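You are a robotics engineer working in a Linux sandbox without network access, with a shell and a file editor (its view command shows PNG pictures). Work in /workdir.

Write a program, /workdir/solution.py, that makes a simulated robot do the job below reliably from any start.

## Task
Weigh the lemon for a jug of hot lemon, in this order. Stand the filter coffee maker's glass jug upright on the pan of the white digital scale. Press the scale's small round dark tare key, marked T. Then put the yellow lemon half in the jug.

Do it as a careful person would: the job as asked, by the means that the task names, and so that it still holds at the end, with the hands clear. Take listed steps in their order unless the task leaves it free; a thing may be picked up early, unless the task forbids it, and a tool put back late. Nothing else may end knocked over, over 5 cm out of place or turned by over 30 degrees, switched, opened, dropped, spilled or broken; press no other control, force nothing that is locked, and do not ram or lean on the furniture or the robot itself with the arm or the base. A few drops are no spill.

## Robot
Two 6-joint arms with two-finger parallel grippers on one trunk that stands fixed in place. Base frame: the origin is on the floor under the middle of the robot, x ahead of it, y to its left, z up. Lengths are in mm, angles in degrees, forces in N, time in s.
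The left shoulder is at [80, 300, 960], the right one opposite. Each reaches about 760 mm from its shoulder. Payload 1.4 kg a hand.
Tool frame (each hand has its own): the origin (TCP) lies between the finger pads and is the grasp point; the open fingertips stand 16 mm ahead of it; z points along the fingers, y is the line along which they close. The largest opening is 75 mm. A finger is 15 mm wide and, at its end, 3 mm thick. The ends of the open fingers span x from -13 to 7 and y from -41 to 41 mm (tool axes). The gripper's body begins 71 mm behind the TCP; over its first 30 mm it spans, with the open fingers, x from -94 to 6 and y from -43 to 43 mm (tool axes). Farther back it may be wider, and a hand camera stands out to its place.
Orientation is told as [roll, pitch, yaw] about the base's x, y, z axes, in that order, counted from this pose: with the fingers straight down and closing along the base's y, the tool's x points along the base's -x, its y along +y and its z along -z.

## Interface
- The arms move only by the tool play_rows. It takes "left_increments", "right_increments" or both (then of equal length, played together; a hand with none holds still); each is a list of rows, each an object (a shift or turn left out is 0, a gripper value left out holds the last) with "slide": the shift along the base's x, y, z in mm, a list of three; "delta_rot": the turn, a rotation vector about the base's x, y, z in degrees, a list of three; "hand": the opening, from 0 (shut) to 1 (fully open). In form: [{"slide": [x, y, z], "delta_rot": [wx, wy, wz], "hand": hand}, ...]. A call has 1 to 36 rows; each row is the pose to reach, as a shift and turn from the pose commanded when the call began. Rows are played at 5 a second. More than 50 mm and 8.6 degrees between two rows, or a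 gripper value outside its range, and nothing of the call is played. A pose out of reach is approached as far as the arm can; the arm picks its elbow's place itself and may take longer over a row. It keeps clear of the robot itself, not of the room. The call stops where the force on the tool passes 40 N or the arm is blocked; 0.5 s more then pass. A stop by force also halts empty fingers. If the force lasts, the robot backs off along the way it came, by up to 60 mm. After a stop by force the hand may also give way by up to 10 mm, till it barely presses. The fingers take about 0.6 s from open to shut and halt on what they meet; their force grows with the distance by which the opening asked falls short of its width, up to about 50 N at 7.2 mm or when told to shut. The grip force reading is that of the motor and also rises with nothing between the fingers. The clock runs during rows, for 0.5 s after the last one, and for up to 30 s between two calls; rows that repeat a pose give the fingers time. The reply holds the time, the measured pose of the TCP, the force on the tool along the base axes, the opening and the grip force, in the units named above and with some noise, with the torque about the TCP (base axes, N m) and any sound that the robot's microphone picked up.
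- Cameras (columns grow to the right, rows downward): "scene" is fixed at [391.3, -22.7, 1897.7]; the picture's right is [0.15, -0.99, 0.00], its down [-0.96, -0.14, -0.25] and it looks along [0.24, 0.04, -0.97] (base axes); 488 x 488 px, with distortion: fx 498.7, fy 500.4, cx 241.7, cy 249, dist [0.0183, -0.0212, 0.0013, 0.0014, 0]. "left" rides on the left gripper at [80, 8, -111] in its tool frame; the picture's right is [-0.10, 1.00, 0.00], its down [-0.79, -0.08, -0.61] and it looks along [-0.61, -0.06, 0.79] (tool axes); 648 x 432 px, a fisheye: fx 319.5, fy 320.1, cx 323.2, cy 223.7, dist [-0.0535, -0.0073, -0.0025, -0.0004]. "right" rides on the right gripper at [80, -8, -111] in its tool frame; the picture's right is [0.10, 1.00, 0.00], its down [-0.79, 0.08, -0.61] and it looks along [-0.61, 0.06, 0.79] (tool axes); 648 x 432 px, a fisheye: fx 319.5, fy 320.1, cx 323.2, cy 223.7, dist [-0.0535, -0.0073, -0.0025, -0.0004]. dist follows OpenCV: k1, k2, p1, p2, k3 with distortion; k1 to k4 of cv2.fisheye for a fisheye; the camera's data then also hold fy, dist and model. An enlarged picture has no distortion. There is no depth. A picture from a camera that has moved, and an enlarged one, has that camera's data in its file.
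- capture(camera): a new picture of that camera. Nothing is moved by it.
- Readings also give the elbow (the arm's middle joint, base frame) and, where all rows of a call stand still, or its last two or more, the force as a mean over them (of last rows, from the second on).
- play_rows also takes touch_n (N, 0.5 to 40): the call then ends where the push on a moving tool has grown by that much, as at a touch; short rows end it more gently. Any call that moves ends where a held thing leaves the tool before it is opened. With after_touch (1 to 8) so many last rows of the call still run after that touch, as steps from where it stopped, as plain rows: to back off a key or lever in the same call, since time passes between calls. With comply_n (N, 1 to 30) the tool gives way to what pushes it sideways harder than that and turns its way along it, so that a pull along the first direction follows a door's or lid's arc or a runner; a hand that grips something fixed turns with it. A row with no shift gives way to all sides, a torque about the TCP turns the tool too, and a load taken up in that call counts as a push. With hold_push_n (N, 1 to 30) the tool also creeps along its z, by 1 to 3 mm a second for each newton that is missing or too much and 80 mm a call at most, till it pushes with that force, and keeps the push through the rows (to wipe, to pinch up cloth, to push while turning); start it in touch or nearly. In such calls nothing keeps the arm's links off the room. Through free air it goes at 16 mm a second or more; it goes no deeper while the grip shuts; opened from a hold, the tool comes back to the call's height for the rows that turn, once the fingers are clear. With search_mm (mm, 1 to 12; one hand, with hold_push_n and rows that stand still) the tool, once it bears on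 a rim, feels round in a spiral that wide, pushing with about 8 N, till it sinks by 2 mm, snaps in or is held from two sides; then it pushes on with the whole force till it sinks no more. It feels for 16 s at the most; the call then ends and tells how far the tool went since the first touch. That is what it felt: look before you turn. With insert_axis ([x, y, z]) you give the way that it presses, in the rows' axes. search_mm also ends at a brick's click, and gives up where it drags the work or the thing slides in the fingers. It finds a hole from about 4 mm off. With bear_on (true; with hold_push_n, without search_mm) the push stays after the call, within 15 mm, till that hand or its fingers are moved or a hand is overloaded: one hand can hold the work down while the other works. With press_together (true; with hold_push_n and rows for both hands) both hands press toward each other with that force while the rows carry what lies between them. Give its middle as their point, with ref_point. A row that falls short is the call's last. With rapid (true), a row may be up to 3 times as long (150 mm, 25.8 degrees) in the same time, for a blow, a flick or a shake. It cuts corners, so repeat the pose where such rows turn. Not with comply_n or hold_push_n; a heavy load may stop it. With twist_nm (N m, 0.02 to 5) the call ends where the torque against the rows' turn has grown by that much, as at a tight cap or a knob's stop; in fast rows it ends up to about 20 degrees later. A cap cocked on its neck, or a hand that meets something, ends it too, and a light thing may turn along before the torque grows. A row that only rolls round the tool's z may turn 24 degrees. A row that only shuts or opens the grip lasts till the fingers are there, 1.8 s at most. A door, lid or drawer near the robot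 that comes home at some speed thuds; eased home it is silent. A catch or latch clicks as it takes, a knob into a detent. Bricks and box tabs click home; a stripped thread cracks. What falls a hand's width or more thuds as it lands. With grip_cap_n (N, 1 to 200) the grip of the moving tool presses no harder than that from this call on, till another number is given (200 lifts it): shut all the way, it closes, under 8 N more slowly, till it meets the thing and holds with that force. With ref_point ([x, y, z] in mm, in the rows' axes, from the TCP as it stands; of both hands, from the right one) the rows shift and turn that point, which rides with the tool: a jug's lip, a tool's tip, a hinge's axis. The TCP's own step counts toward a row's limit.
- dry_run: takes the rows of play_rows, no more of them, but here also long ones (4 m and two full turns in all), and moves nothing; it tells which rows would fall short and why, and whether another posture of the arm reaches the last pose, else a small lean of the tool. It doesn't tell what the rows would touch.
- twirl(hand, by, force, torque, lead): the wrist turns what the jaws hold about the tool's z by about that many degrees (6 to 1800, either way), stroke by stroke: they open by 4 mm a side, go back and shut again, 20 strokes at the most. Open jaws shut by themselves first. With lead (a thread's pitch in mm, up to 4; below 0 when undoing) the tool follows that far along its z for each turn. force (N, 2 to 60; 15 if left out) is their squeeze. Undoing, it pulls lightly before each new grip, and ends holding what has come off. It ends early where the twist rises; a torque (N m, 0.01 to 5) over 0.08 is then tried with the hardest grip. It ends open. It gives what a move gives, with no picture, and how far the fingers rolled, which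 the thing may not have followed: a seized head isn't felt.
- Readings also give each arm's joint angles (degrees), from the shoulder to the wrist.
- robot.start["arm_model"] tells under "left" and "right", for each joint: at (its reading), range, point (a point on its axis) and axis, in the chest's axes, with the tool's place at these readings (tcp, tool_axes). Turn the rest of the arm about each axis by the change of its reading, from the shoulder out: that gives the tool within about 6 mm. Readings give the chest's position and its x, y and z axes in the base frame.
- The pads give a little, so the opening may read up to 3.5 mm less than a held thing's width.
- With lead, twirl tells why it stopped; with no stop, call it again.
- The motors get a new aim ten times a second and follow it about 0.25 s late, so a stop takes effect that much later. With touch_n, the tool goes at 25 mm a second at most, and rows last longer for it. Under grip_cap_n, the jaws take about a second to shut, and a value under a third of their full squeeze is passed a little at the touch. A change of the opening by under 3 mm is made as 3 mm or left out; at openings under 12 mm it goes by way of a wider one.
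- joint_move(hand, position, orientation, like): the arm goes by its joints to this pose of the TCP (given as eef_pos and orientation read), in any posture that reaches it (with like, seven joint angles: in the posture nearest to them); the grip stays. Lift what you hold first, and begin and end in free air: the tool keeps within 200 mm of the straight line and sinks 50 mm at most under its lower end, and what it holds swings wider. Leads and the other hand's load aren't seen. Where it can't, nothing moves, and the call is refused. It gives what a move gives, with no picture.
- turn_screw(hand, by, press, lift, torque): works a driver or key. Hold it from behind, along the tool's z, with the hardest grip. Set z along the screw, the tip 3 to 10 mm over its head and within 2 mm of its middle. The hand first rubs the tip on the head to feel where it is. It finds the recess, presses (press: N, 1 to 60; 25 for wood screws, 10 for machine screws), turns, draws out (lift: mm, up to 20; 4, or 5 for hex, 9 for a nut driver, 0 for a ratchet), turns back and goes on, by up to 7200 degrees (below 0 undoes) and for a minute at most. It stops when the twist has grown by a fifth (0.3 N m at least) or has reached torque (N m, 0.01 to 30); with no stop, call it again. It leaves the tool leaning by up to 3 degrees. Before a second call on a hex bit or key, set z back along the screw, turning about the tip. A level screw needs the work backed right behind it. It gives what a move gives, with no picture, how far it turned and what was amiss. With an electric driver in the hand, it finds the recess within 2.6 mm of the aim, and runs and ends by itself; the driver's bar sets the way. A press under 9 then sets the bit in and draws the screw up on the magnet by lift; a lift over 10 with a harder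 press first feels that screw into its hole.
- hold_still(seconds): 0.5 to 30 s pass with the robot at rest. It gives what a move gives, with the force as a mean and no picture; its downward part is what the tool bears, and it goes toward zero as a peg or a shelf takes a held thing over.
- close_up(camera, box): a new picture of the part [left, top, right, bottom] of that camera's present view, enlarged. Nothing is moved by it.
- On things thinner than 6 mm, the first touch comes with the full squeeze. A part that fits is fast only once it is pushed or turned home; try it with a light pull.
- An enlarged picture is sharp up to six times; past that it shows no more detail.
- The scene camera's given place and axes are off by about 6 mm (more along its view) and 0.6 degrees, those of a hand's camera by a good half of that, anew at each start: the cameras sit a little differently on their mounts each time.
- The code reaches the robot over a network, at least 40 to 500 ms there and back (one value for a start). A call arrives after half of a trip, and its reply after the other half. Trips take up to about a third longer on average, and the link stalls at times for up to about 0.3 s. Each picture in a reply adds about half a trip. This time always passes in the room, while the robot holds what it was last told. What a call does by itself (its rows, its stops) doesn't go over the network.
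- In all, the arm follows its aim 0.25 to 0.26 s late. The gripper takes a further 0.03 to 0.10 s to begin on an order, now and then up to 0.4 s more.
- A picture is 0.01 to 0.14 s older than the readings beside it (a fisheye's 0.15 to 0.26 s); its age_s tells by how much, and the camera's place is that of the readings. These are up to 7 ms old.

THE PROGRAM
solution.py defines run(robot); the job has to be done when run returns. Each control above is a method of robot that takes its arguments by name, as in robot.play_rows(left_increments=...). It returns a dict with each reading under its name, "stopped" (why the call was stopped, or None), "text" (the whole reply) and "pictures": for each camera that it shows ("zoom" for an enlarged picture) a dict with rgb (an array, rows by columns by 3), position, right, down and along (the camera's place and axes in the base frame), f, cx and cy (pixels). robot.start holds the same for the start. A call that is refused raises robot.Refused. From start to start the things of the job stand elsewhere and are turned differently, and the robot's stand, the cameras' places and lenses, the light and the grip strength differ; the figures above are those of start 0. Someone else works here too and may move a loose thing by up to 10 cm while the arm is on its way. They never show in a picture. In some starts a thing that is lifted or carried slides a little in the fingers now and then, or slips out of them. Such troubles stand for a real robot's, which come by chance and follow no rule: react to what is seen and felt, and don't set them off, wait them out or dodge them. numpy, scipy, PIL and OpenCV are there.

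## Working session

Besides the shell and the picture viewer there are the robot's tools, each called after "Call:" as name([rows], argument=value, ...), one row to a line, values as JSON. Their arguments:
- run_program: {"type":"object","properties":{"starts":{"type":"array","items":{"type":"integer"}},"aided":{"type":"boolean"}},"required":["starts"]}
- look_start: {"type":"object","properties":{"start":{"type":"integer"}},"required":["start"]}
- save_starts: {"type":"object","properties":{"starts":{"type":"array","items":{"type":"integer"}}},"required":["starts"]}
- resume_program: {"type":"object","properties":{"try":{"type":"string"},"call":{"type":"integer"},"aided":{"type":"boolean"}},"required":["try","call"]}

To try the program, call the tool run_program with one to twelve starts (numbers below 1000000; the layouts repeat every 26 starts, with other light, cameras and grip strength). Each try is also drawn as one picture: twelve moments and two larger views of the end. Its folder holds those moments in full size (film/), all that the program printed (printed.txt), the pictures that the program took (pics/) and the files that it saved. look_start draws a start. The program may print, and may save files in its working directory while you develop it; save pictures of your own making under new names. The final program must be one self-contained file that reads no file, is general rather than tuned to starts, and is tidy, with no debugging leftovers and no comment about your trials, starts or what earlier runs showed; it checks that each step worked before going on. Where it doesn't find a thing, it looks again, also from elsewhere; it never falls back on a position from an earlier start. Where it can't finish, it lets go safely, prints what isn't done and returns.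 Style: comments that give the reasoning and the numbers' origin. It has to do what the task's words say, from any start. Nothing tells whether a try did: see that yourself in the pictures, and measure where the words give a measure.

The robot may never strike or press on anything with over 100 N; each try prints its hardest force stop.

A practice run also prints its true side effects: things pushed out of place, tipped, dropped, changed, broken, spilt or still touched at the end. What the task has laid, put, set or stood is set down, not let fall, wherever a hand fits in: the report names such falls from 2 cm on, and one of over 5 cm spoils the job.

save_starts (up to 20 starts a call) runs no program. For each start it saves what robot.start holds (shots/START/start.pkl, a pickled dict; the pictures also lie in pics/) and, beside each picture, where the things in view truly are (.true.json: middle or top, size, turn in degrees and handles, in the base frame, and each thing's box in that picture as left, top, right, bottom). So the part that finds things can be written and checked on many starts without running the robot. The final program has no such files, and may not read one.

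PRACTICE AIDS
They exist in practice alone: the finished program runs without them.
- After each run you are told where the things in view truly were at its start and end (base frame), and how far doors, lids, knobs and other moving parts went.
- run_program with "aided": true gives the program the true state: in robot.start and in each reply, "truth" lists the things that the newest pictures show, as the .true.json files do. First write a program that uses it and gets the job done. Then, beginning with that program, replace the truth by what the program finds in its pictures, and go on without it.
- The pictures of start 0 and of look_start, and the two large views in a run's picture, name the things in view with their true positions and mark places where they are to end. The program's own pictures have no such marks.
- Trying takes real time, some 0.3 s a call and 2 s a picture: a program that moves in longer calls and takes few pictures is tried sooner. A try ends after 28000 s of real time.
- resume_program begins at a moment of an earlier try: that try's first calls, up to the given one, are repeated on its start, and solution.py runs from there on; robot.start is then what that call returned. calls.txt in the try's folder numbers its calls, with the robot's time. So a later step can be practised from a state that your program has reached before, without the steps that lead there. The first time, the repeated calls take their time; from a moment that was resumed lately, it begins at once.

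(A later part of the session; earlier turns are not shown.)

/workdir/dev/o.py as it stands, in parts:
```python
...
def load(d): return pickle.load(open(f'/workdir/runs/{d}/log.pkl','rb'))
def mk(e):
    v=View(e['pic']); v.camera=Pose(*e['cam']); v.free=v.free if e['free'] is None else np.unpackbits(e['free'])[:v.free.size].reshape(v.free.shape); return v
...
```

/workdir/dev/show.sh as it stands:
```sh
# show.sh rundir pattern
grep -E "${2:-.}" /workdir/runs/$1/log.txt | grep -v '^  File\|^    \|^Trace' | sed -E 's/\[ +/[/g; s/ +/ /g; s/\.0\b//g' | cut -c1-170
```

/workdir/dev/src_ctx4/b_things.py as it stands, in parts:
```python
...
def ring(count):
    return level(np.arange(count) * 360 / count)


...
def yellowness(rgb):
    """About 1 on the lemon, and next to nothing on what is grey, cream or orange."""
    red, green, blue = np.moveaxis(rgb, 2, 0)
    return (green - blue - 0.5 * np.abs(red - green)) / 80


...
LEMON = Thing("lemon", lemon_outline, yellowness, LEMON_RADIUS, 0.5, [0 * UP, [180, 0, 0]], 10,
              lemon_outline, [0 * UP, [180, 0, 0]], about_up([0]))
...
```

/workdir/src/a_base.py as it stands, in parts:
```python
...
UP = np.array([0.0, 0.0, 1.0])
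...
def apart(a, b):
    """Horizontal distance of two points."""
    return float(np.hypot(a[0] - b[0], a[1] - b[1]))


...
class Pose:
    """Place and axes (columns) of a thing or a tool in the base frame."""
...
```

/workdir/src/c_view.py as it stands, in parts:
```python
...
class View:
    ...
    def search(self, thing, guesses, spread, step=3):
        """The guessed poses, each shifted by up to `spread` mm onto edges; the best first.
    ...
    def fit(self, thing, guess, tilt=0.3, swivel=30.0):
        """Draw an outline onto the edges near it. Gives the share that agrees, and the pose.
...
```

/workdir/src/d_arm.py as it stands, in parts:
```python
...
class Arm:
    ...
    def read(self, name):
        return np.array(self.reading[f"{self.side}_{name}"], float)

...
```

View /workdir/dev/a.png

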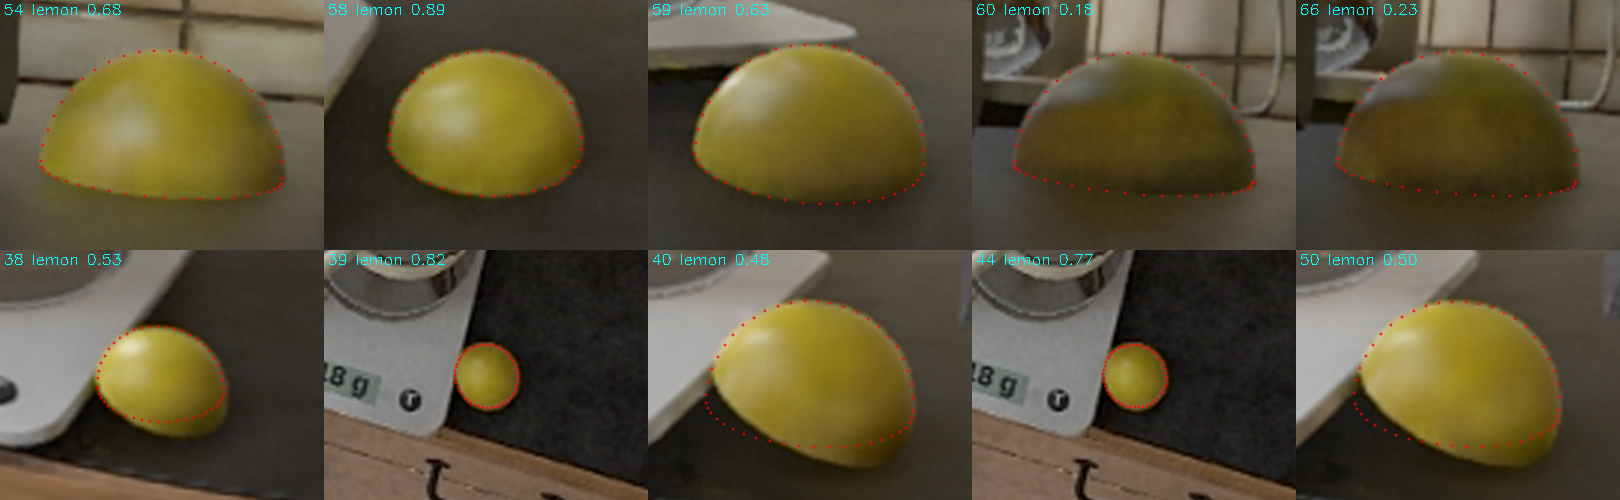

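```bash
cd /workdir && sh dev/show.sh 024_start9 | grep -v 'go_by\|fingers' | sed -E 's/; the commanded.*//' | head -64 | cut -c1-150
```

```text
 see #7 v2 scale 0.84 [659.1 -160.7 814.3] h 0.5 tilt 0.1 true [660, -169, 799] -90 tilt 0 
l move #8 t8.5 [459.8 250.3 968.8] h -0 err [-0.2 0.3 -1.2] [-0. 0.1 -0.1] F [2.9 0.3 0.6] g 74.9 0.1
 see #9 v3 jug 0.57 [751.4 242.8 847.9] h 9.9 tilt 0.2 true [764. 256.1] z [828, 956] h 12 tilt 0 
l move #10 t14.5 [568.1 209.5 972.9] h 10 err [1.6 -1. 2.5] [0. -0.6 -0.2] F [-4.1 2.2 0. ] g 74.9 0
 see #11 v4 jug 0.57 [755.2 243. 845. ] h 11 tilt 1.1 true [764. 256.1] z [828, 956] h 12 tilt 0 
l move #12 t17.5 [625. 218.4 925. ] h 10 err [0.8 -0.8 0.3] [0.1 -0.1 -0.2] F [-4.1 1.6 0.9] g 74.9 0.1
 see #13 v5 jug 0.51 [754.8 248.6 845.1] h 10.9 tilt 1.3 true [764. 256.1] z [828, 956] h 12 tilt 0 
l move #14 t20 [664. 231.6 917.4] h 10 err [1. -0.8 0.7] [0.1 -0.1 -0. ] F [-4.8 0.8 0.8] g 74.9 0.1
 see #15 v6 jug 0.56 [757.2 249.8 846.2] h 10.4 tilt 1.5 true [764. 256.1] z [828, 956] h 12 tilt 0 
l move #16 t21.9 [680.1 236.2 917.3] h 10 err [1.2 -0.6 0.5] [-0.1 0.1 0.2] F [-5.7 0.6 1.3] g 74.9 0.1
l settle #16 t21.9 [680.1 236.2 917.3] h 10 err [1.2 -0.6 0.5] [-0.1 0.1 0.2] F [-5.7 0.6 1.3] g 74.9 0.1
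l grip #17 t23.4 [681.1 236.2 918. ] h 10 0 F [-1.9 0.6 1.4] g 12.2 51.2
l move #18 t25 [682.1 236.2 924.8] h 10 err [1. 0. -1.2] [0.1 -0.2 -0.1] F [1.2 -0.4 -5.4] g 12.2 51
l move #19 t31 [539.4 266.5 912.6] h -37 err [1.1 1. 0.2] [-0.1 -0.1 0.5] F [-3.7 -0.5 -2.2] g 12.2 50.4
 see #20 v7 jug 0.59 [602.3 223. 842.5] h -36.5 tilt 2.5 true [610.3 221.3] z [821, 958] h -34 tilt 4 
 see #20 v8 scale 0.72 [641.8 -152.2 801.3] h -2.9 tilt 3.4 true [660, -169, 799] -90 tilt 0 
 REL [-57.3 374.4 23.3] tilt 3.2 true [-49.7 390.3] low 13 mid 17 tilt 4
l move #21 t34 [558.8 172.8 885.4] h -40 err [0.8 0. 0.3] [-0. -0.2 0.1] F [-3. 1.2 -1.7] g 12.2 51.2
 see #22 v9 jug 0.48 [619.7 126.5 815. ] h -39.6 tilt 2.9 true [627.6 129.3] z [793, 928] h -37 tilt 3 
 see #22 v10 scale 0.67 [643.5 -159.5 813.8] h -3.6 tilt 3 true [660, -169, 799] -90 tilt 0 
 REL [-41.8 283.9 -8.9] tilt 1.5 true [-32.4 298.3] low -15 mid -12 tilt 3
l move #23 t37 [575.3 74.5 892. ] h -41 err [0.9 -0.5 2.7] [-0.2 -0.6 0.1] F [-4.1 2.1 -2.5] g 12.2 50.9
 see #24 v11 jug 0.49 [635.2 28.2 822.4] h -40.3 tilt 3 true [644.3 32.9] z [798, 931] h -38 tilt 1 
 see #24 v12 scale 0.69 [644.8 -160.3 825. ] h -2.6 tilt 2.3 true [660, -169, 799] -90 tilt 0 
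 REL [-18.1 187.8 -6.4] tilt 1.3 true [-15.7 201.9] low -10 mid -7 tilt 1
l move #25 t39.4 [575.7 74.2 914.2] h -40 err [1.6 0.5 -0. ] [0.1 -0.3 -0. ] F [1.1 0.5 -5.9] g 12.2 51.2
 see #26 v13 jug 0.56 [636.2 28.4 844.4] h -39.7 tilt 3.2 true [645.6 34.3] z [818, 952] h -37 tilt 2 
 see #26 v14 scale 0.72 [647.1 -174.5 825.6] h -2.5 tilt 1.9 true [660, -169, 799] -90 tilt 0 
 REL [-19.2 202.4 16.2] tilt 1.5 true [-14.4 203.3] low 10 mid 13 tilt 2
l move #27 t42.6 [591.6 -16.9 915.7] h -39 err [2.3 -0. 2.4] [0. -0.8 0.2] F [-5. 2.3 -2.6] g 12.2 51.2
 see #28 v15 jug 0.53 [653.7 -62.5 845.5] h -39.2 tilt 3.5 true [662.6 -54.7] z [820, 951] h -37 tilt 1 
 see #28 v16 scale 0.74 [649. -179.3 829.4] h -1.8 tilt 1.5 true [660, -169, 799] -90 tilt 0 
 REL [1.3 116.8 16.2] tilt 2.1 true [2.6 114.3] low 12 mid 14 tilt 1
l move #29 t45.1 [597.7 -52. 918.2] h -39 err [1.6 -0.3 2.5] [-0.4 -0.4 -0.1] F [-4.9 4.4 -2.3] g 12.2 51
 see #30 v17 jug 0.54 [660.1 -97.8 847.6] h -39 tilt 3.3 true [669.6 -88.7] z [821, 953] h -37 tilt 1 
 see #30 v18 scale 0.76 [649.1 -178. 831.4] h -1.7 tilt 1.5 true [660, -169, 799] -90 tilt 0 
 REL [8.9 80.4 16.1] tilt 1.9 true [9.6 80.3] low 13 mid 15 tilt 1
l move #31 t48.4 [609.1 -132.1 921.6] h -39 err [2. -0.6 3.2] [-0.3 -0.9 -0.2] F [-5.9 5.5 -2.4] g 12.2 51.1
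 see #32 v19 jug 0.55 [670.7 -177.9 850.4] h -39 tilt 2.6 true [682.6 -168.7] z [823, 956] h -37 tilt 1 
 see #32 v20 scale 0.74 [649.8 -180.2 833.5] h -1.4 tilt 1.4 true [660, -169, 799] -90 tilt 0 
 REL [21.2 2.7 16.5] tilt 1.5 true [22.6 0.3] low 15 mid 17 tilt 1
l move #33 t50.6 [608.4 -131.7 912. ] h -39 err [-0.7 0.4 -2.6] [0.1 0.1 0. ] F [-0.4 1. 0.3] g 12.2 51.2
l move #34 t51.8 [608.1 -131.5 905.6] h -39 err [-1. 0.6 -2. ] [0. 0. 0.] F [-1.3 0.8 -0.4] g 12.2 50.9
l move #35 t53 [610.5 -133.6 904.8] h -39 err [1.4 -1.5 4.2] [-0.6 -0.6 0. ] F [-5.9 4.2 -1.5] g 12.2 51.1
l move #36 t54.5 [611.2 -134.7 903. ] h -39 err [2.1 -2.6 9.4] [-1.3 -1.6 -0. ] F [5.8 -5. -0.1] g 12.2 50.5
l grip #37 t55.7 [611.2 -134.6 902.6] h -39 0 F [-1.3 0.9 -0.7] g 13 10.2
l move #38 t56.9 [611.3 -135.5 899.8] h -39 err [0.1 -0.9 4.2] [-0.2 -0.2 -0.1] F [-2.7 3.4 4. ] g 13 10.8
l move #39 t58.2 [612.5 -136.4 898.8] h -39 err [1.3 -1.8 10.2] [-1.1 -1.1 -0.1] F [0.2 0.7 4.8] g 13 10.3
 see #40 v21 jug 0.54 [677.2 -185.1 832.3] h -39.1 tilt 5.3 true [687.6 -173.7] z [804, 942] h -37 tilt 3 
l grip #42 t61.1 [613.3 -135.6 900.7] h -39 75 F [-0.9 1.9 -0.5] g 74.2 0.1
l move #43 t63.5 [574.6 -104.3 908.7] h -39 err [-1.2 1. -5.4] [0.5 0.6 0.1] F [4.9 -4. -1.7] g 74.2 0.1
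l move #44 t65.7 [528.7 -66. 959.1] h -39 err [-2.6 0.5 -5.2] [0.4 0.6 -0.1] F [0.6 0. -2.3] g 74.2 0.1
 see #45 v22 jug 0.53 [677.6 -182.8 826.2] h -38.4 tilt 0.4 true [692.6 -175.7] z [808, 936] h -37 tilt 0 
 see #45 v23 scale 0.77 [646.3 -175.2 827.7] h -1.3 tilt 0.4 true [660, -169, 799] -90 tilt 0 
 REL [31.4 -6.9 -1.6] tilt 0.1 true [32.6 -6.7] low 0 mid 0 tilt 0
l move #46 t67.8 [528.7 -66.1 943.5] h -39 err [-0.9 0.3 -4.3] [0.4 0.6 -0.2] F [0.7 0.8 2.4] g 74.2 0
 see #47 v24 jug 0.53 [676.7 -188.2 829.7] h -39.3 tilt 1.3 true [692.6 -175.7] z [808, 936] h -37 tilt 0 
 see #47 v25 scale 0.80 [645.8 -180.3 831.1] h -1.9 tilt 0.6 true [660, -169, 799] -90 tilt 0 
l move #48 t71.4 [573. -105.5 910.1] h -39 err [0.9 -1. 1.9] [-0.2 0. -0. ] F [-4.1 3.7 1.5] g 74.2 0.1
 see #49 v26 jug 0.49 [678.1 -188. 830.3] h -38.6 tilt 1.4 true [692.6 -175.7] z [808, 936] h -37 tilt 0 
l move #50 t73.9 [604.7 -129.6 901. ] h -39 err [0.8 -0.3 0.9] [0.1 -0.3 -0.1] F [-5.2 4.9 0.9] g 74.2 0
 see #51 v27 jug 0.41 [679.4 -188.2 830.8] h -38.6 tilt 1.8 true [692.6 -175.7] z [808, 936] h -37 tilt 0 
l move #52 t75.9 [618.7 -137.7 901.7] h -39 err [2.1 0.6 1.4] [-0.3 -0.1 0. ] F [-5. 3.5 0.4] g 74.2 0
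l settle #55 t80.2 [612.2 -138.2 889.5] h -39 err [-4.4 0.1 -10.8] [0.5 1.1 -0.4] F [-1.8 2. 1.7] g 74.2 0.1
```

View /workdir/runs/024_start9/film.png

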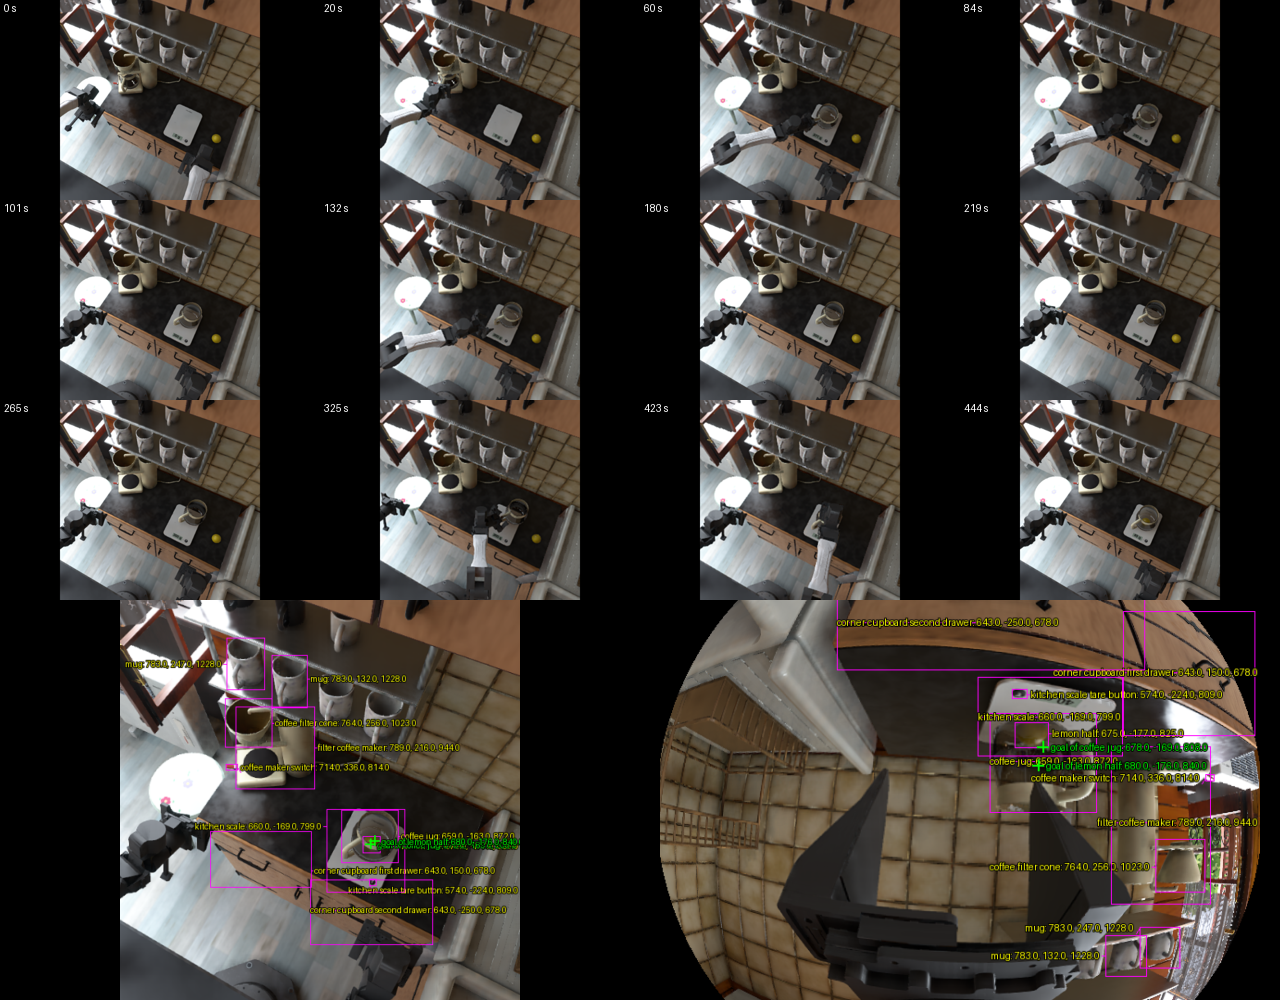

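```bash
cd /workdir && sh dev/show.sh 024_start9 | grep -v 'go_by\|fingers' | sed -E 's/; the commanded.*//; s/ err \[([^]]*)\] \[[^]]*\]/ e[\1]/' | sed -n '65,200p' | grep -v 'see.*scale\|^SETBACK stopped\|REL' | cut -c1-125 | awk 'NR<=26 || /STOP|SETBACK|grip/'
```

```text
l grip #56 t81.8 [612.3 -138.1 889.4] h -39 0 F [-0.8 1.5 1.6] g 13 51
 STOP stopped in row 7 (left hand): the arm was blocked
l move #57 t84.2 [609. -135. 893.1] h -39 e[-3.3 3.1 -16.3] F [-0.1 0.2 -0.8] g 13 50.9
l move #58 t85.4 [612.7 -137.8 894. ] h -39 e[3.7 -2.8 7.9] F [-3.7 2.8 -1.1] g 13 51.7
l grip #59 t86.6 [617.6 -142. 907.5] h -39 0 F [-6.3 5.9 -3.1] g 13.7 9.8
l move #60 t87.8 [618.8 -142.9 899.3] h -39 e[1.2 -0.9 -1.2] F [6.1 -4.7 -0.6] g 13.7 10.8
l move #61 t88.9 [617.8 -142.2 891.4] h -39 e[0.2 -0.2 -2.1] F [-0.1 -0.5 0.7] g 13.7 10.9
l move #62 t89.9 [619.2 -143. 891.7] h -39 e[1.6 -1. 5.2] F [-2.9 2.3 1.2] g 13.7 10.2
l move #63 t91.3 [621.7 -145.1 892.3] h -39 e[4.1 -3.1 12.8] F [-6.4 5.1 0.5] g 13.7 10.2
l grip #65 t93.6 [625. -147.2 902.8] h -39 75 F [-1.6 1.3 -0.3] g 74.9 0
l move #66 t96 [568. -101.1 932.5] h -39 e[3.8 -3. 12.6] F [7. -5.1 -2.7] g 74.9 0.1
l move #67 t100.6 [463.7 244.1 985.5] h -0 e[3.7 -5.9 15.5] F [3.3 -0.7 0.5] g 74.9 0.1
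l move #70 t104.9 [459.6 249.9 967.2] h -0 e[-0.4 -0.1 -2.8] F [-1. -0.5 1.2] g 74.9 0
 see #71 v29 jug 0.63 [684.6 -190. 829.5] h -37.5 tilt 1.4 true [702.8 -185.4] z [808, 936] h -36 tilt 0 
l move #72 t109.5 [534. -73.1 946.3] h -38 e[0.7 0.4 -0.6] F [-3.9 3. 0. ] g 74.9 0.1
 see #73 v30 jug 0.51 [687.5 -198.2 831.1] h -37.5 tilt 1.1 true [702.8 -185.4] z [808, 936] h -36 tilt 0 
l move #74 t113.4 [580.9 -117.3 909.2] h -37 e[0.3 -0.2 0.1] F [-4.9 3.4 0.5] g 74.9 0
 see #75 v32 jug 0.48 [688. -198. 830.6] h -38.2 tilt 1.5 true [702.8 -185.4] z [808, 936] h -36 tilt 0 
l move #76 t115.8 [614. -139.9 900.6] h -38 e[0.7 -0.3 0.5] F [-6.1 4.9 0.8] g 74.9 0
 see #77 v33 jug 0.42 [692.3 -194.6 830.9] h -37.6 tilt 1.7 true [702.8 -185.4] z [808, 936] h -36 tilt 0 
l move #78 t117.8 [629.2 -146.5 901. ] h -38 e[0.4 -0.8 0.5] F [-7. 6.2 0.5] g 74.9 0
l settle #78 t117.8 [629.2 -146.5 901. ] h -38 e[0.4 -0.8 0.5] F [-7. 6.2 0.5] g 74.9 0
l grip #79 t119.4 [629.7 -146.3 901. ] h -38 0 F [-4. 1.6 0.7] g 12.6 50.6
 STOP stopped in row 7 (left hand): the arm was blocked
l move #80 t121.9 [626.4 -143.9 906.5] h -38 e[-3.3 2.4 -14.5] F [0.4 -1. -1. ] g 12.6 50.6
l move #81 t123.1 [629.7 -146.4 907.6] h -38 e[3.3 -2.5 8.1] F [-0.6 0.9 -1.8] g 12.6 50.9
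l grip #82 t124.2 [629.8 -146.2 907.8] h -38 0 F [2.5 -1.3 -1.1] g 13 10.7
l grip #86 t129.2 [633.2 -149.3 908.4] h -38 75 F [-2.6 2.4 -1.6] g 74.5 0
l grip #103 t160.3 [623.3 -147.8 881.6] h -38 0 F [-4. 4.4 1.1] g 13.7 51.3
 STOP stopped in row 7 (left hand): the arm was blocked
l grip #106 t165.1 [628.9 -149.7 899.2] h -38 0 F [-2.4 1.7 -1. ] g 14 11.1
l grip #112 t172.4 [634.4 -155.2 895.3] h -38 75 F [-2.1 2.8 -0.1] g 74.5 0.1
l grip #126 t199.3 [640.7 -153.5 902.1] h -37 0 F [-8.1 6.1 1.3] g 12.6 51.2
 STOP stopped in row 7 (left hand): the arm was blocked
l grip #130 t206 [643.4 -154.4 903.9] h -37 0 F [1.6 -2.3 -1.1] g 13 10.2
l grip #134 t210.9 [649.3 -158.8 911.9] h -37 75 F [2.3 -2.8 -0.6] g 74.9 0.1
l grip #151 t242.5 [641.6 -157.3 865.7] h -37 0 F [-1. 1.2 1.6] g 15.8 51.1
SETBACK the jug has left the hand
l grip #159 t252.6 [646.7 -161.7 867.7] h -37 0 F [-0.7 -0.1 -0.3] g 15.8 11.4
l grip #163 t257.4 [647.4 -162.2 866.5] h -37 75 F [1.5 -1.7 1. ] g 74.9 0
 STOP stopped in row 2 (left hand): the force on the tool passed its limit at 40 N (the readings are from after the stop)
 STOP stopped in row 4 (left hand): the force on the tool passed its limit at 40 N (the readings are from after the stop)
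l grip #180 t288.8 [656.4 -165.9 922.1] h -38 0 F [-18. 14.3 -0.7] g 14.4 51.1
 STOP stopped in row 4 (left hand): the force on the tool passed its limit at 40 N (the readings are from after the stop)
l grip #184 t294 [660.8 -169.9 922.8] h -38 0 F [-2.7 1.4 -2.9] g 14.8 10.7
l grip #188 t299.1 [661.8 -169.7 919.2] h -38 75 F [3.7 -3.1 -3. ] g 74.9 0
```

```bash
cd /workdir && cat > dev/st.py <<'E'
import sys,glob,re,numpy as np
np.set_printoptions(precision=1,suppress=True,linewidth=200)
num=lambda s:np.array(s.split(),float)
for run in sys.argv[1:]:
    S=[];O=[]
    for d in sorted(glob.glob(f'/workdir/runs/{run}_*')):
        L=open(d+'/log.txt').read().split('\n'); prev=None; rel=None; got=False
        for l in L:
            m=re.match(r'(\w) (move|settle) #(\d+) t\S+ \[([^]]*)\] h \S+ err \[([^]]*)\].* g (\S+) ',l)
            if m:
                if m[2]=='settle': S.append((m[1],float(m[6]),np.linalg.norm(prev[1]),np.linalg.norm(num(m[5])),int(m[3])-prev[0]))
                prev=(int(m[3]),num(m[5]))
            m=re.match(r'  REL.*true \[([^]]*)\] low (\S+) mid \S+ tilt (\S+)',l)
            if m: rel=num(m[1])-[18,0]
            if 'digits' in l and not got: got=True; O.append(rel)
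    print(run,'offsets',' '.join(str(o) for o in O))
    print(' settles',len(S),'active:',' '.join(f'{s[0]}{s[1]:.0f}:{s[2]:.1f}>{s[3]:.1f}/{s[4]}' for s in S if s[4]))
E
python dev/st.py 021 023 024
```

```text
021 offsets [ 5.6 -3.5] [ 3.8 -3.4] [ 4.8 -4. ] [ 2.8 -0.4] [ 2.6 -2.7] [ 6.  -3.7] [ 6.1 -4.1] [ 3.8 -3.4] [ 4.8 -3.7] [ 6.  -1.6]
 settles 57 active: l75:2.4>2.4/3 r0:2.5>2.3/1 r49:9.2>2.8/1 r0:2.0>2.2/2 r49:6.9>1.4/1 l75:2.7>4.5/3 r0:2.4>0.9/2 r75:3.3>12.1/3 r75:4.4>1.4/1 r75:4.7>2.1/1 r49:8.5>2.7/3 r0:0.9>0.3/2 r75:5.4>0.9/2 r75:10.2>24.0/3 r75:27.6>16.2/3 r48:5.9>3.2/1 r0:2.2>1.9/2 r49:7.7>2.0/2 r0:1.8>2.1/2 r48:10.1>3.2/1 l75:2.4>1.9/3 r0:0.7>0.9/2 r49:7.9>0.8/1 r0:1.1>2.1/3 r49:6.1>6.4/3 l75:2.5>3.3/3 r0:1.3>1.9/1 r0:2.1>2.3/1 r49:8.7>6.2/3
023 offsets [ 6.5 -4.1]
 settles 6 active: r0:1.1>2.3/1 r49:4.9>7.9/3
024 offsets [ 8.6 -5.7] [ 7.1 -8.1] [ 9.8 -7.4] [ 9.5 -8.3] [  6.2 -10.4] [ 7.8 -8.4] [10.5 -7.3] [ 7.4 -6.9] [12.  -7.4] [ 8.3 -7.7] [ 6.6 -7.7] [ 3.4 -6.9]
 settles 89 active: r0:2.0>1.9/2 r49:4.8>9.7/3 r0:1.4>0.5/2 r0:1.9>1.6/1 r75:4.3>3.0/1 r49:8.3>13.4/3 r0:1.2>1.0/2 l75:2.3>1.4/1 r0:1.4>2.2/3 r48:7.0>16.1/3 l75:2.1>0.8/1 r0:2.0>2.0/1 r0:1.1>1.5/2 r75:5.7>2.5/1 r49:9.2>9.1/3 r0:1.5>2.0/1 r48:10.7>11.8/3 r0:2.9>2.3/1 r49:5.8>3.8/1 r0:1.7>2.4/1 r47:10.9>13.9/3 l75:2.3>6.5/3 r0:1.4>1.9/2 r75:4.4>3.9/2 r74:6.2>1.9/1 r74:4.8>1.9/1 l74:2.6>11.7/3 l74:2.3>19.8/3 l75:2.9>36.5/3 l75:16.4>28.6/3 r75:2.9>13.6/3 r0:1.1>0.8/2 r49:5.5>8.8/3
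```

```bash
cd /workdir && cat > dev/l.py <<'E'
exec(open('/workdir/dev/o.py').read().split("if __name__")[0])
import glob,time
def yel2(rgb):
    r,g,b=np.moveaxis(rgb,2,0); return 1.6*(g-b-0.5*np.abs(r-g))/(g+25)
tilts=[0*UP,[180,0,0],*(25*ring(6))]
variants={'old':(LEMON,1.0),'ratio':(LEMON._replace(channel=yel2),1.0),'tilt':(LEMON._replace(channel=yel2,doubts=tilts),10.0),'free':(LEMON._replace(channel=yel2),30.0)}
res={k:[] for k in variants}; T0={k:0 for k in variants}
for d in sorted(glob.glob('/workdir/runs/02[134]_*')):
    n=d.split('/')[-1]; st,V,M=load(n)
    for i,e in enumerate(V):
        if e['thing']!='lemon' or not e.get('guess') or not e['k']: continue
        t=e['truth']['lemon half']; g=Pose(*e['guess'][:2])
        if apart(t['centre'],g.place)>40: continue
        v=mk(e); row=[]
        for k,(th,tl) in variants.items():
            t0=time.time(); poses=v.search(th,map(g.turned,th.doubts),e['guess'][2])[:3]
            s,p=max((v.fit(th,p,tilt=tl) for p in poses),key=lambda x:x[0]); T0[k]+=time.time()-t0
            res[k].append((s,*(p.place-[*t['centre'][:2],790]),p.tilt,t['tilt'])); row.append(f'{k} {s:.2f} {p.place-[*t["centre"][:2],790]} t{p.tilt:.0f}')
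        if min(r[-1][0] for r in res.values())<0.6 and i<62: print(n,i,t['tilt'],' | '.join(row))
for k,r in res.items():
    r=np.array(r); ok=r[:,5]==0; o=np.array(res['old'])
    good=ok&(o[:,0]>0.7)
    print(k,len(r),'share pct',np.percentile(r[ok,0],[0,5,25,50]).round(2)*100,'vs old',np.percentile(np.abs(r[good,1:4]-o[good,1:4]),[50,95,100],axis=0).ravel(),'tilt',np.percentile(r[ok,4],[50,90,100]),'s/view %.2f'%(T0[k]/len(r)))
E
python dev/l.py 2>&1 | cut -c1-230 | tail -30
```

```text
021_start19 38 0 old 0.69 [ 12.1  -2.7 -11.7] t0 | ratio 0.58 [ 12.9  -2.5 -12.4] t1 | tilt 0.58 [ 13.4  -2.4 -12.5] t1 | free 0.57 [ 13.4  -2.4 -12.5] t1
021_start24 36 0 old 0.52 [0.8 0.2 1.8] t1 | ratio 0.55 [ 0.  -0.2  2.5] t1 | tilt 0.56 [-0.5 -0.6  2.6] t2 | free 0.59 [-1.1 -1.   2.7] t3
024_start21 40 20 old 0.48 [0.1 6.2 7.9] t0 | ratio 0.38 [5.3 7.2 7. ] t0 | tilt 0.75 [-0.5  6.4  7.7] t19 | free 0.75 [-0.8  6.4  7.7] t19
024_start21 45 20 old 0.44 [-1.   6.2  7.6] t0 | ratio 0.41 [0.1 6.7 7.3] t0 | tilt 0.66 [-2.1  6.4  7.7] t18 | free 0.65 [-2.   6.5  7.6] t19
024_start21 50 20 old 0.50 [1.  6.1 7.9] t0 | ratio 0.41 [6.6 7.3 7. ] t0 | tilt 0.71 [-1.4  6.2  8.2] t19 | free 0.62 [-0.6  5.9  8.7] t19
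024_start21 51 20 old 0.54 [-1.9  6.8 10.4] t0 | ratio 0.43 [10.1 -4.3  6.1] t180 | tilt 0.85 [-5.8  9.7 16.5] t23 | free 0.84 [-6.  10.  16.7] t23
024_start21 52 20 old 0.35 [ 1.8 -4.8 20.4] t180 | ratio 0.42 [-6.1  9.  30.9] t0 | tilt 0.87 [-1.7  7.9 16.5] t22 | free 0.88 [-1.6  7.9 16.3] t22
024_start21 57 20 old 0.49 [-2.4  5.1  8.5] t0 | ratio 0.40 [9.3 7.8 6.1] t0 | tilt 0.71 [-3.5  5.3  8.6] t19 | free 0.68 [-3.   5.3  8.7] t19
024_start7 60 0 old 0.18 [ 1.9  8.1 -2.8] t1 | ratio 0.26 [ 3.5  9.6 -3.2] t2 | tilt 0.28 [ 3.4  9.4 -3.3] t2 | free 0.28 [ 3.4  9.4 -3.3] t2
old 121 share pct [11. 33. 77. 86.] vs old [0. 0. 0. 0. 0. 0. 0. 0. 0.] tilt [0.4 1.2 1.5] s/view 0.15
ratio 121 share pct [26. 47. 69. 75.] vs old [ 3.5  0.5  2.3  8.4  2.1  5.5 10.4  3.4  6.8] tilt [0.6 1.1 1.7] s/view 0.16
tilt 121 share pct [28. 49. 74. 78.] vs old [3.2 0.5 2.5 7.6 1.9 5.7 8.5 5.2 7.7] tilt [1.7 3.4 7.3] s/view 0.16
free 121 share pct [28. 50. 73. 76.] vs old [2.8 0.5 2.1 7.6 2.  5.1 8.8 4.3 6.5] tilt [1.6 3.1 5.6] s/view 0.05
```

```bash
cd /workdir && python - <<'E'
s=open('dev/l.py').read()
s=s.replace(s[s.index("variants="):s.index("\nres=")],"variants={'old':(LEMON,1.0),'free':(LEMON,30.0),'x2':(LEMON._replace(channel=lambda c:2*yellowness(c)),30.0),'x3':(LEMON._replace(channel=lambda c:3*yellowness(c)),30.0)}")
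s=s.replace("if apart(t['centre'],g.place)>40: continue","gone=apart(t['centre'],g.place)>e['guess'][2]+20")
s=s.replace("res[k].append((s,","(res if not gone else fp)[k].append((s,").replace("res={k","fp={k:[] for k in variants}; res={k").replace("if min(r[-1]","if not gone and min(r[-1]")
s+="\nfor k,r in fp.items(): print(k,'absent',np.array(r)[:,0].round(2)*100)\n"
open('dev/l.py','w').write(s)
E
python dev/l.py 2>&1 | cut -c1-230 | tail -30
```

```text
021_start24 36 0 old 0.52 [0.8 0.2 1.8] t1 | free 0.49 [ 0.3 -0.1  1.9] t2 | x2 0.66 [0.5 0.  1.8] t1 | x3 0.68 [ 0.4 -0.   1.8] t2
024_start21 40 20 old 0.48 [0.1 6.2 7.9] t0 | free 0.77 [-0.5  6.   8. ] t20 | x2 0.83 [-0.4  6.   8. ] t20 | x3 0.54 [0.  6.2 7.9] t13
024_start21 45 20 old 0.44 [-1.   6.2  7.6] t0 | free 0.68 [-0.5  6.2  7.6] t20 | x2 0.75 [-0.5  6.2  7.6] t20 | x3 0.76 [-0.4  6.2  7.6] t20
024_start21 50 20 old 0.50 [1.  6.1 7.9] t0 | free 0.83 [0.5 6.  8. ] t19 | x2 0.86 [0.7 6.  8. ] t20 | x3 0.84 [0.4 6.  8.1] t19
024_start21 51 20 old 0.54 [-1.9  6.8 10.4] t0 | free 0.90 [-1.3  6.3  9.8] t23 | x2 0.89 [-1.1  6.2  9.7] t23 | x3 0.93 [-1.2  6.2  9.7] t22
024_start21 52 20 old 0.35 [ 1.8 -4.8 20.4] t180 | free 0.89 [ 0.6  4.5 12.3] t22 | x2 0.90 [ 0.5  4.6 12.5] t22 | x3 0.69 [-8.8 17.5 52. ] t146
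024_start21 57 20 old 0.49 [-2.4  5.1  8.5] t0 | free 0.83 [-0.7  5.4  8.1] t20 | x2 0.88 [-0.9  5.4  8.1] t20 | x3 0.88 [-0.9  5.4  8.1] t20
024_start7 60 0 old 0.18 [ 1.9  8.1 -2.8] t1 | free 0.18 [ 1.4  7.  -2.8] t9 | x2 0.29 [ 1.5  7.2 -2.8] t9 | x3 0.35 [ 1.5  7.2 -2.8] t8
old 121 share pct [11. 33. 77. 86.] vs old [0. 0. 0. 0. 0. 0. 0. 0. 0.] tilt [0.4 1.2 1.5] s/view 0.18
free 121 share pct [13. 33. 77. 86.] vs old [0.2 0.  0.1 0.8 0.2 0.4 1.2 1.1 1.2] tilt [0.6 2.7 8.6] s/view 0.06
x2 121 share pct [24. 48. 82. 87.] vs old [0.2 0.  0.1 0.8 0.2 0.4 1.1 1.1 1.1] tilt [ 0.7  2.7 10.6] s/view 0.19
x3 121 share pct [25. 52. 82. 86.] vs old [0.2 0.  0.1 0.9 0.2 0.4 1.1 1.1 1.1] tilt [0.7 2.8 8.5] s/view 0.19
old absent [ 5. 10. 89.  4.  4.  3.  2.]
free absent [ 8. 50. 91.  6.  4.  4.  2.]
x2 absent [10. 19. 92. 14.  7.  7.  6.]
x3 absent [16. 21. 44. 20. 12.  9.  9.]
```

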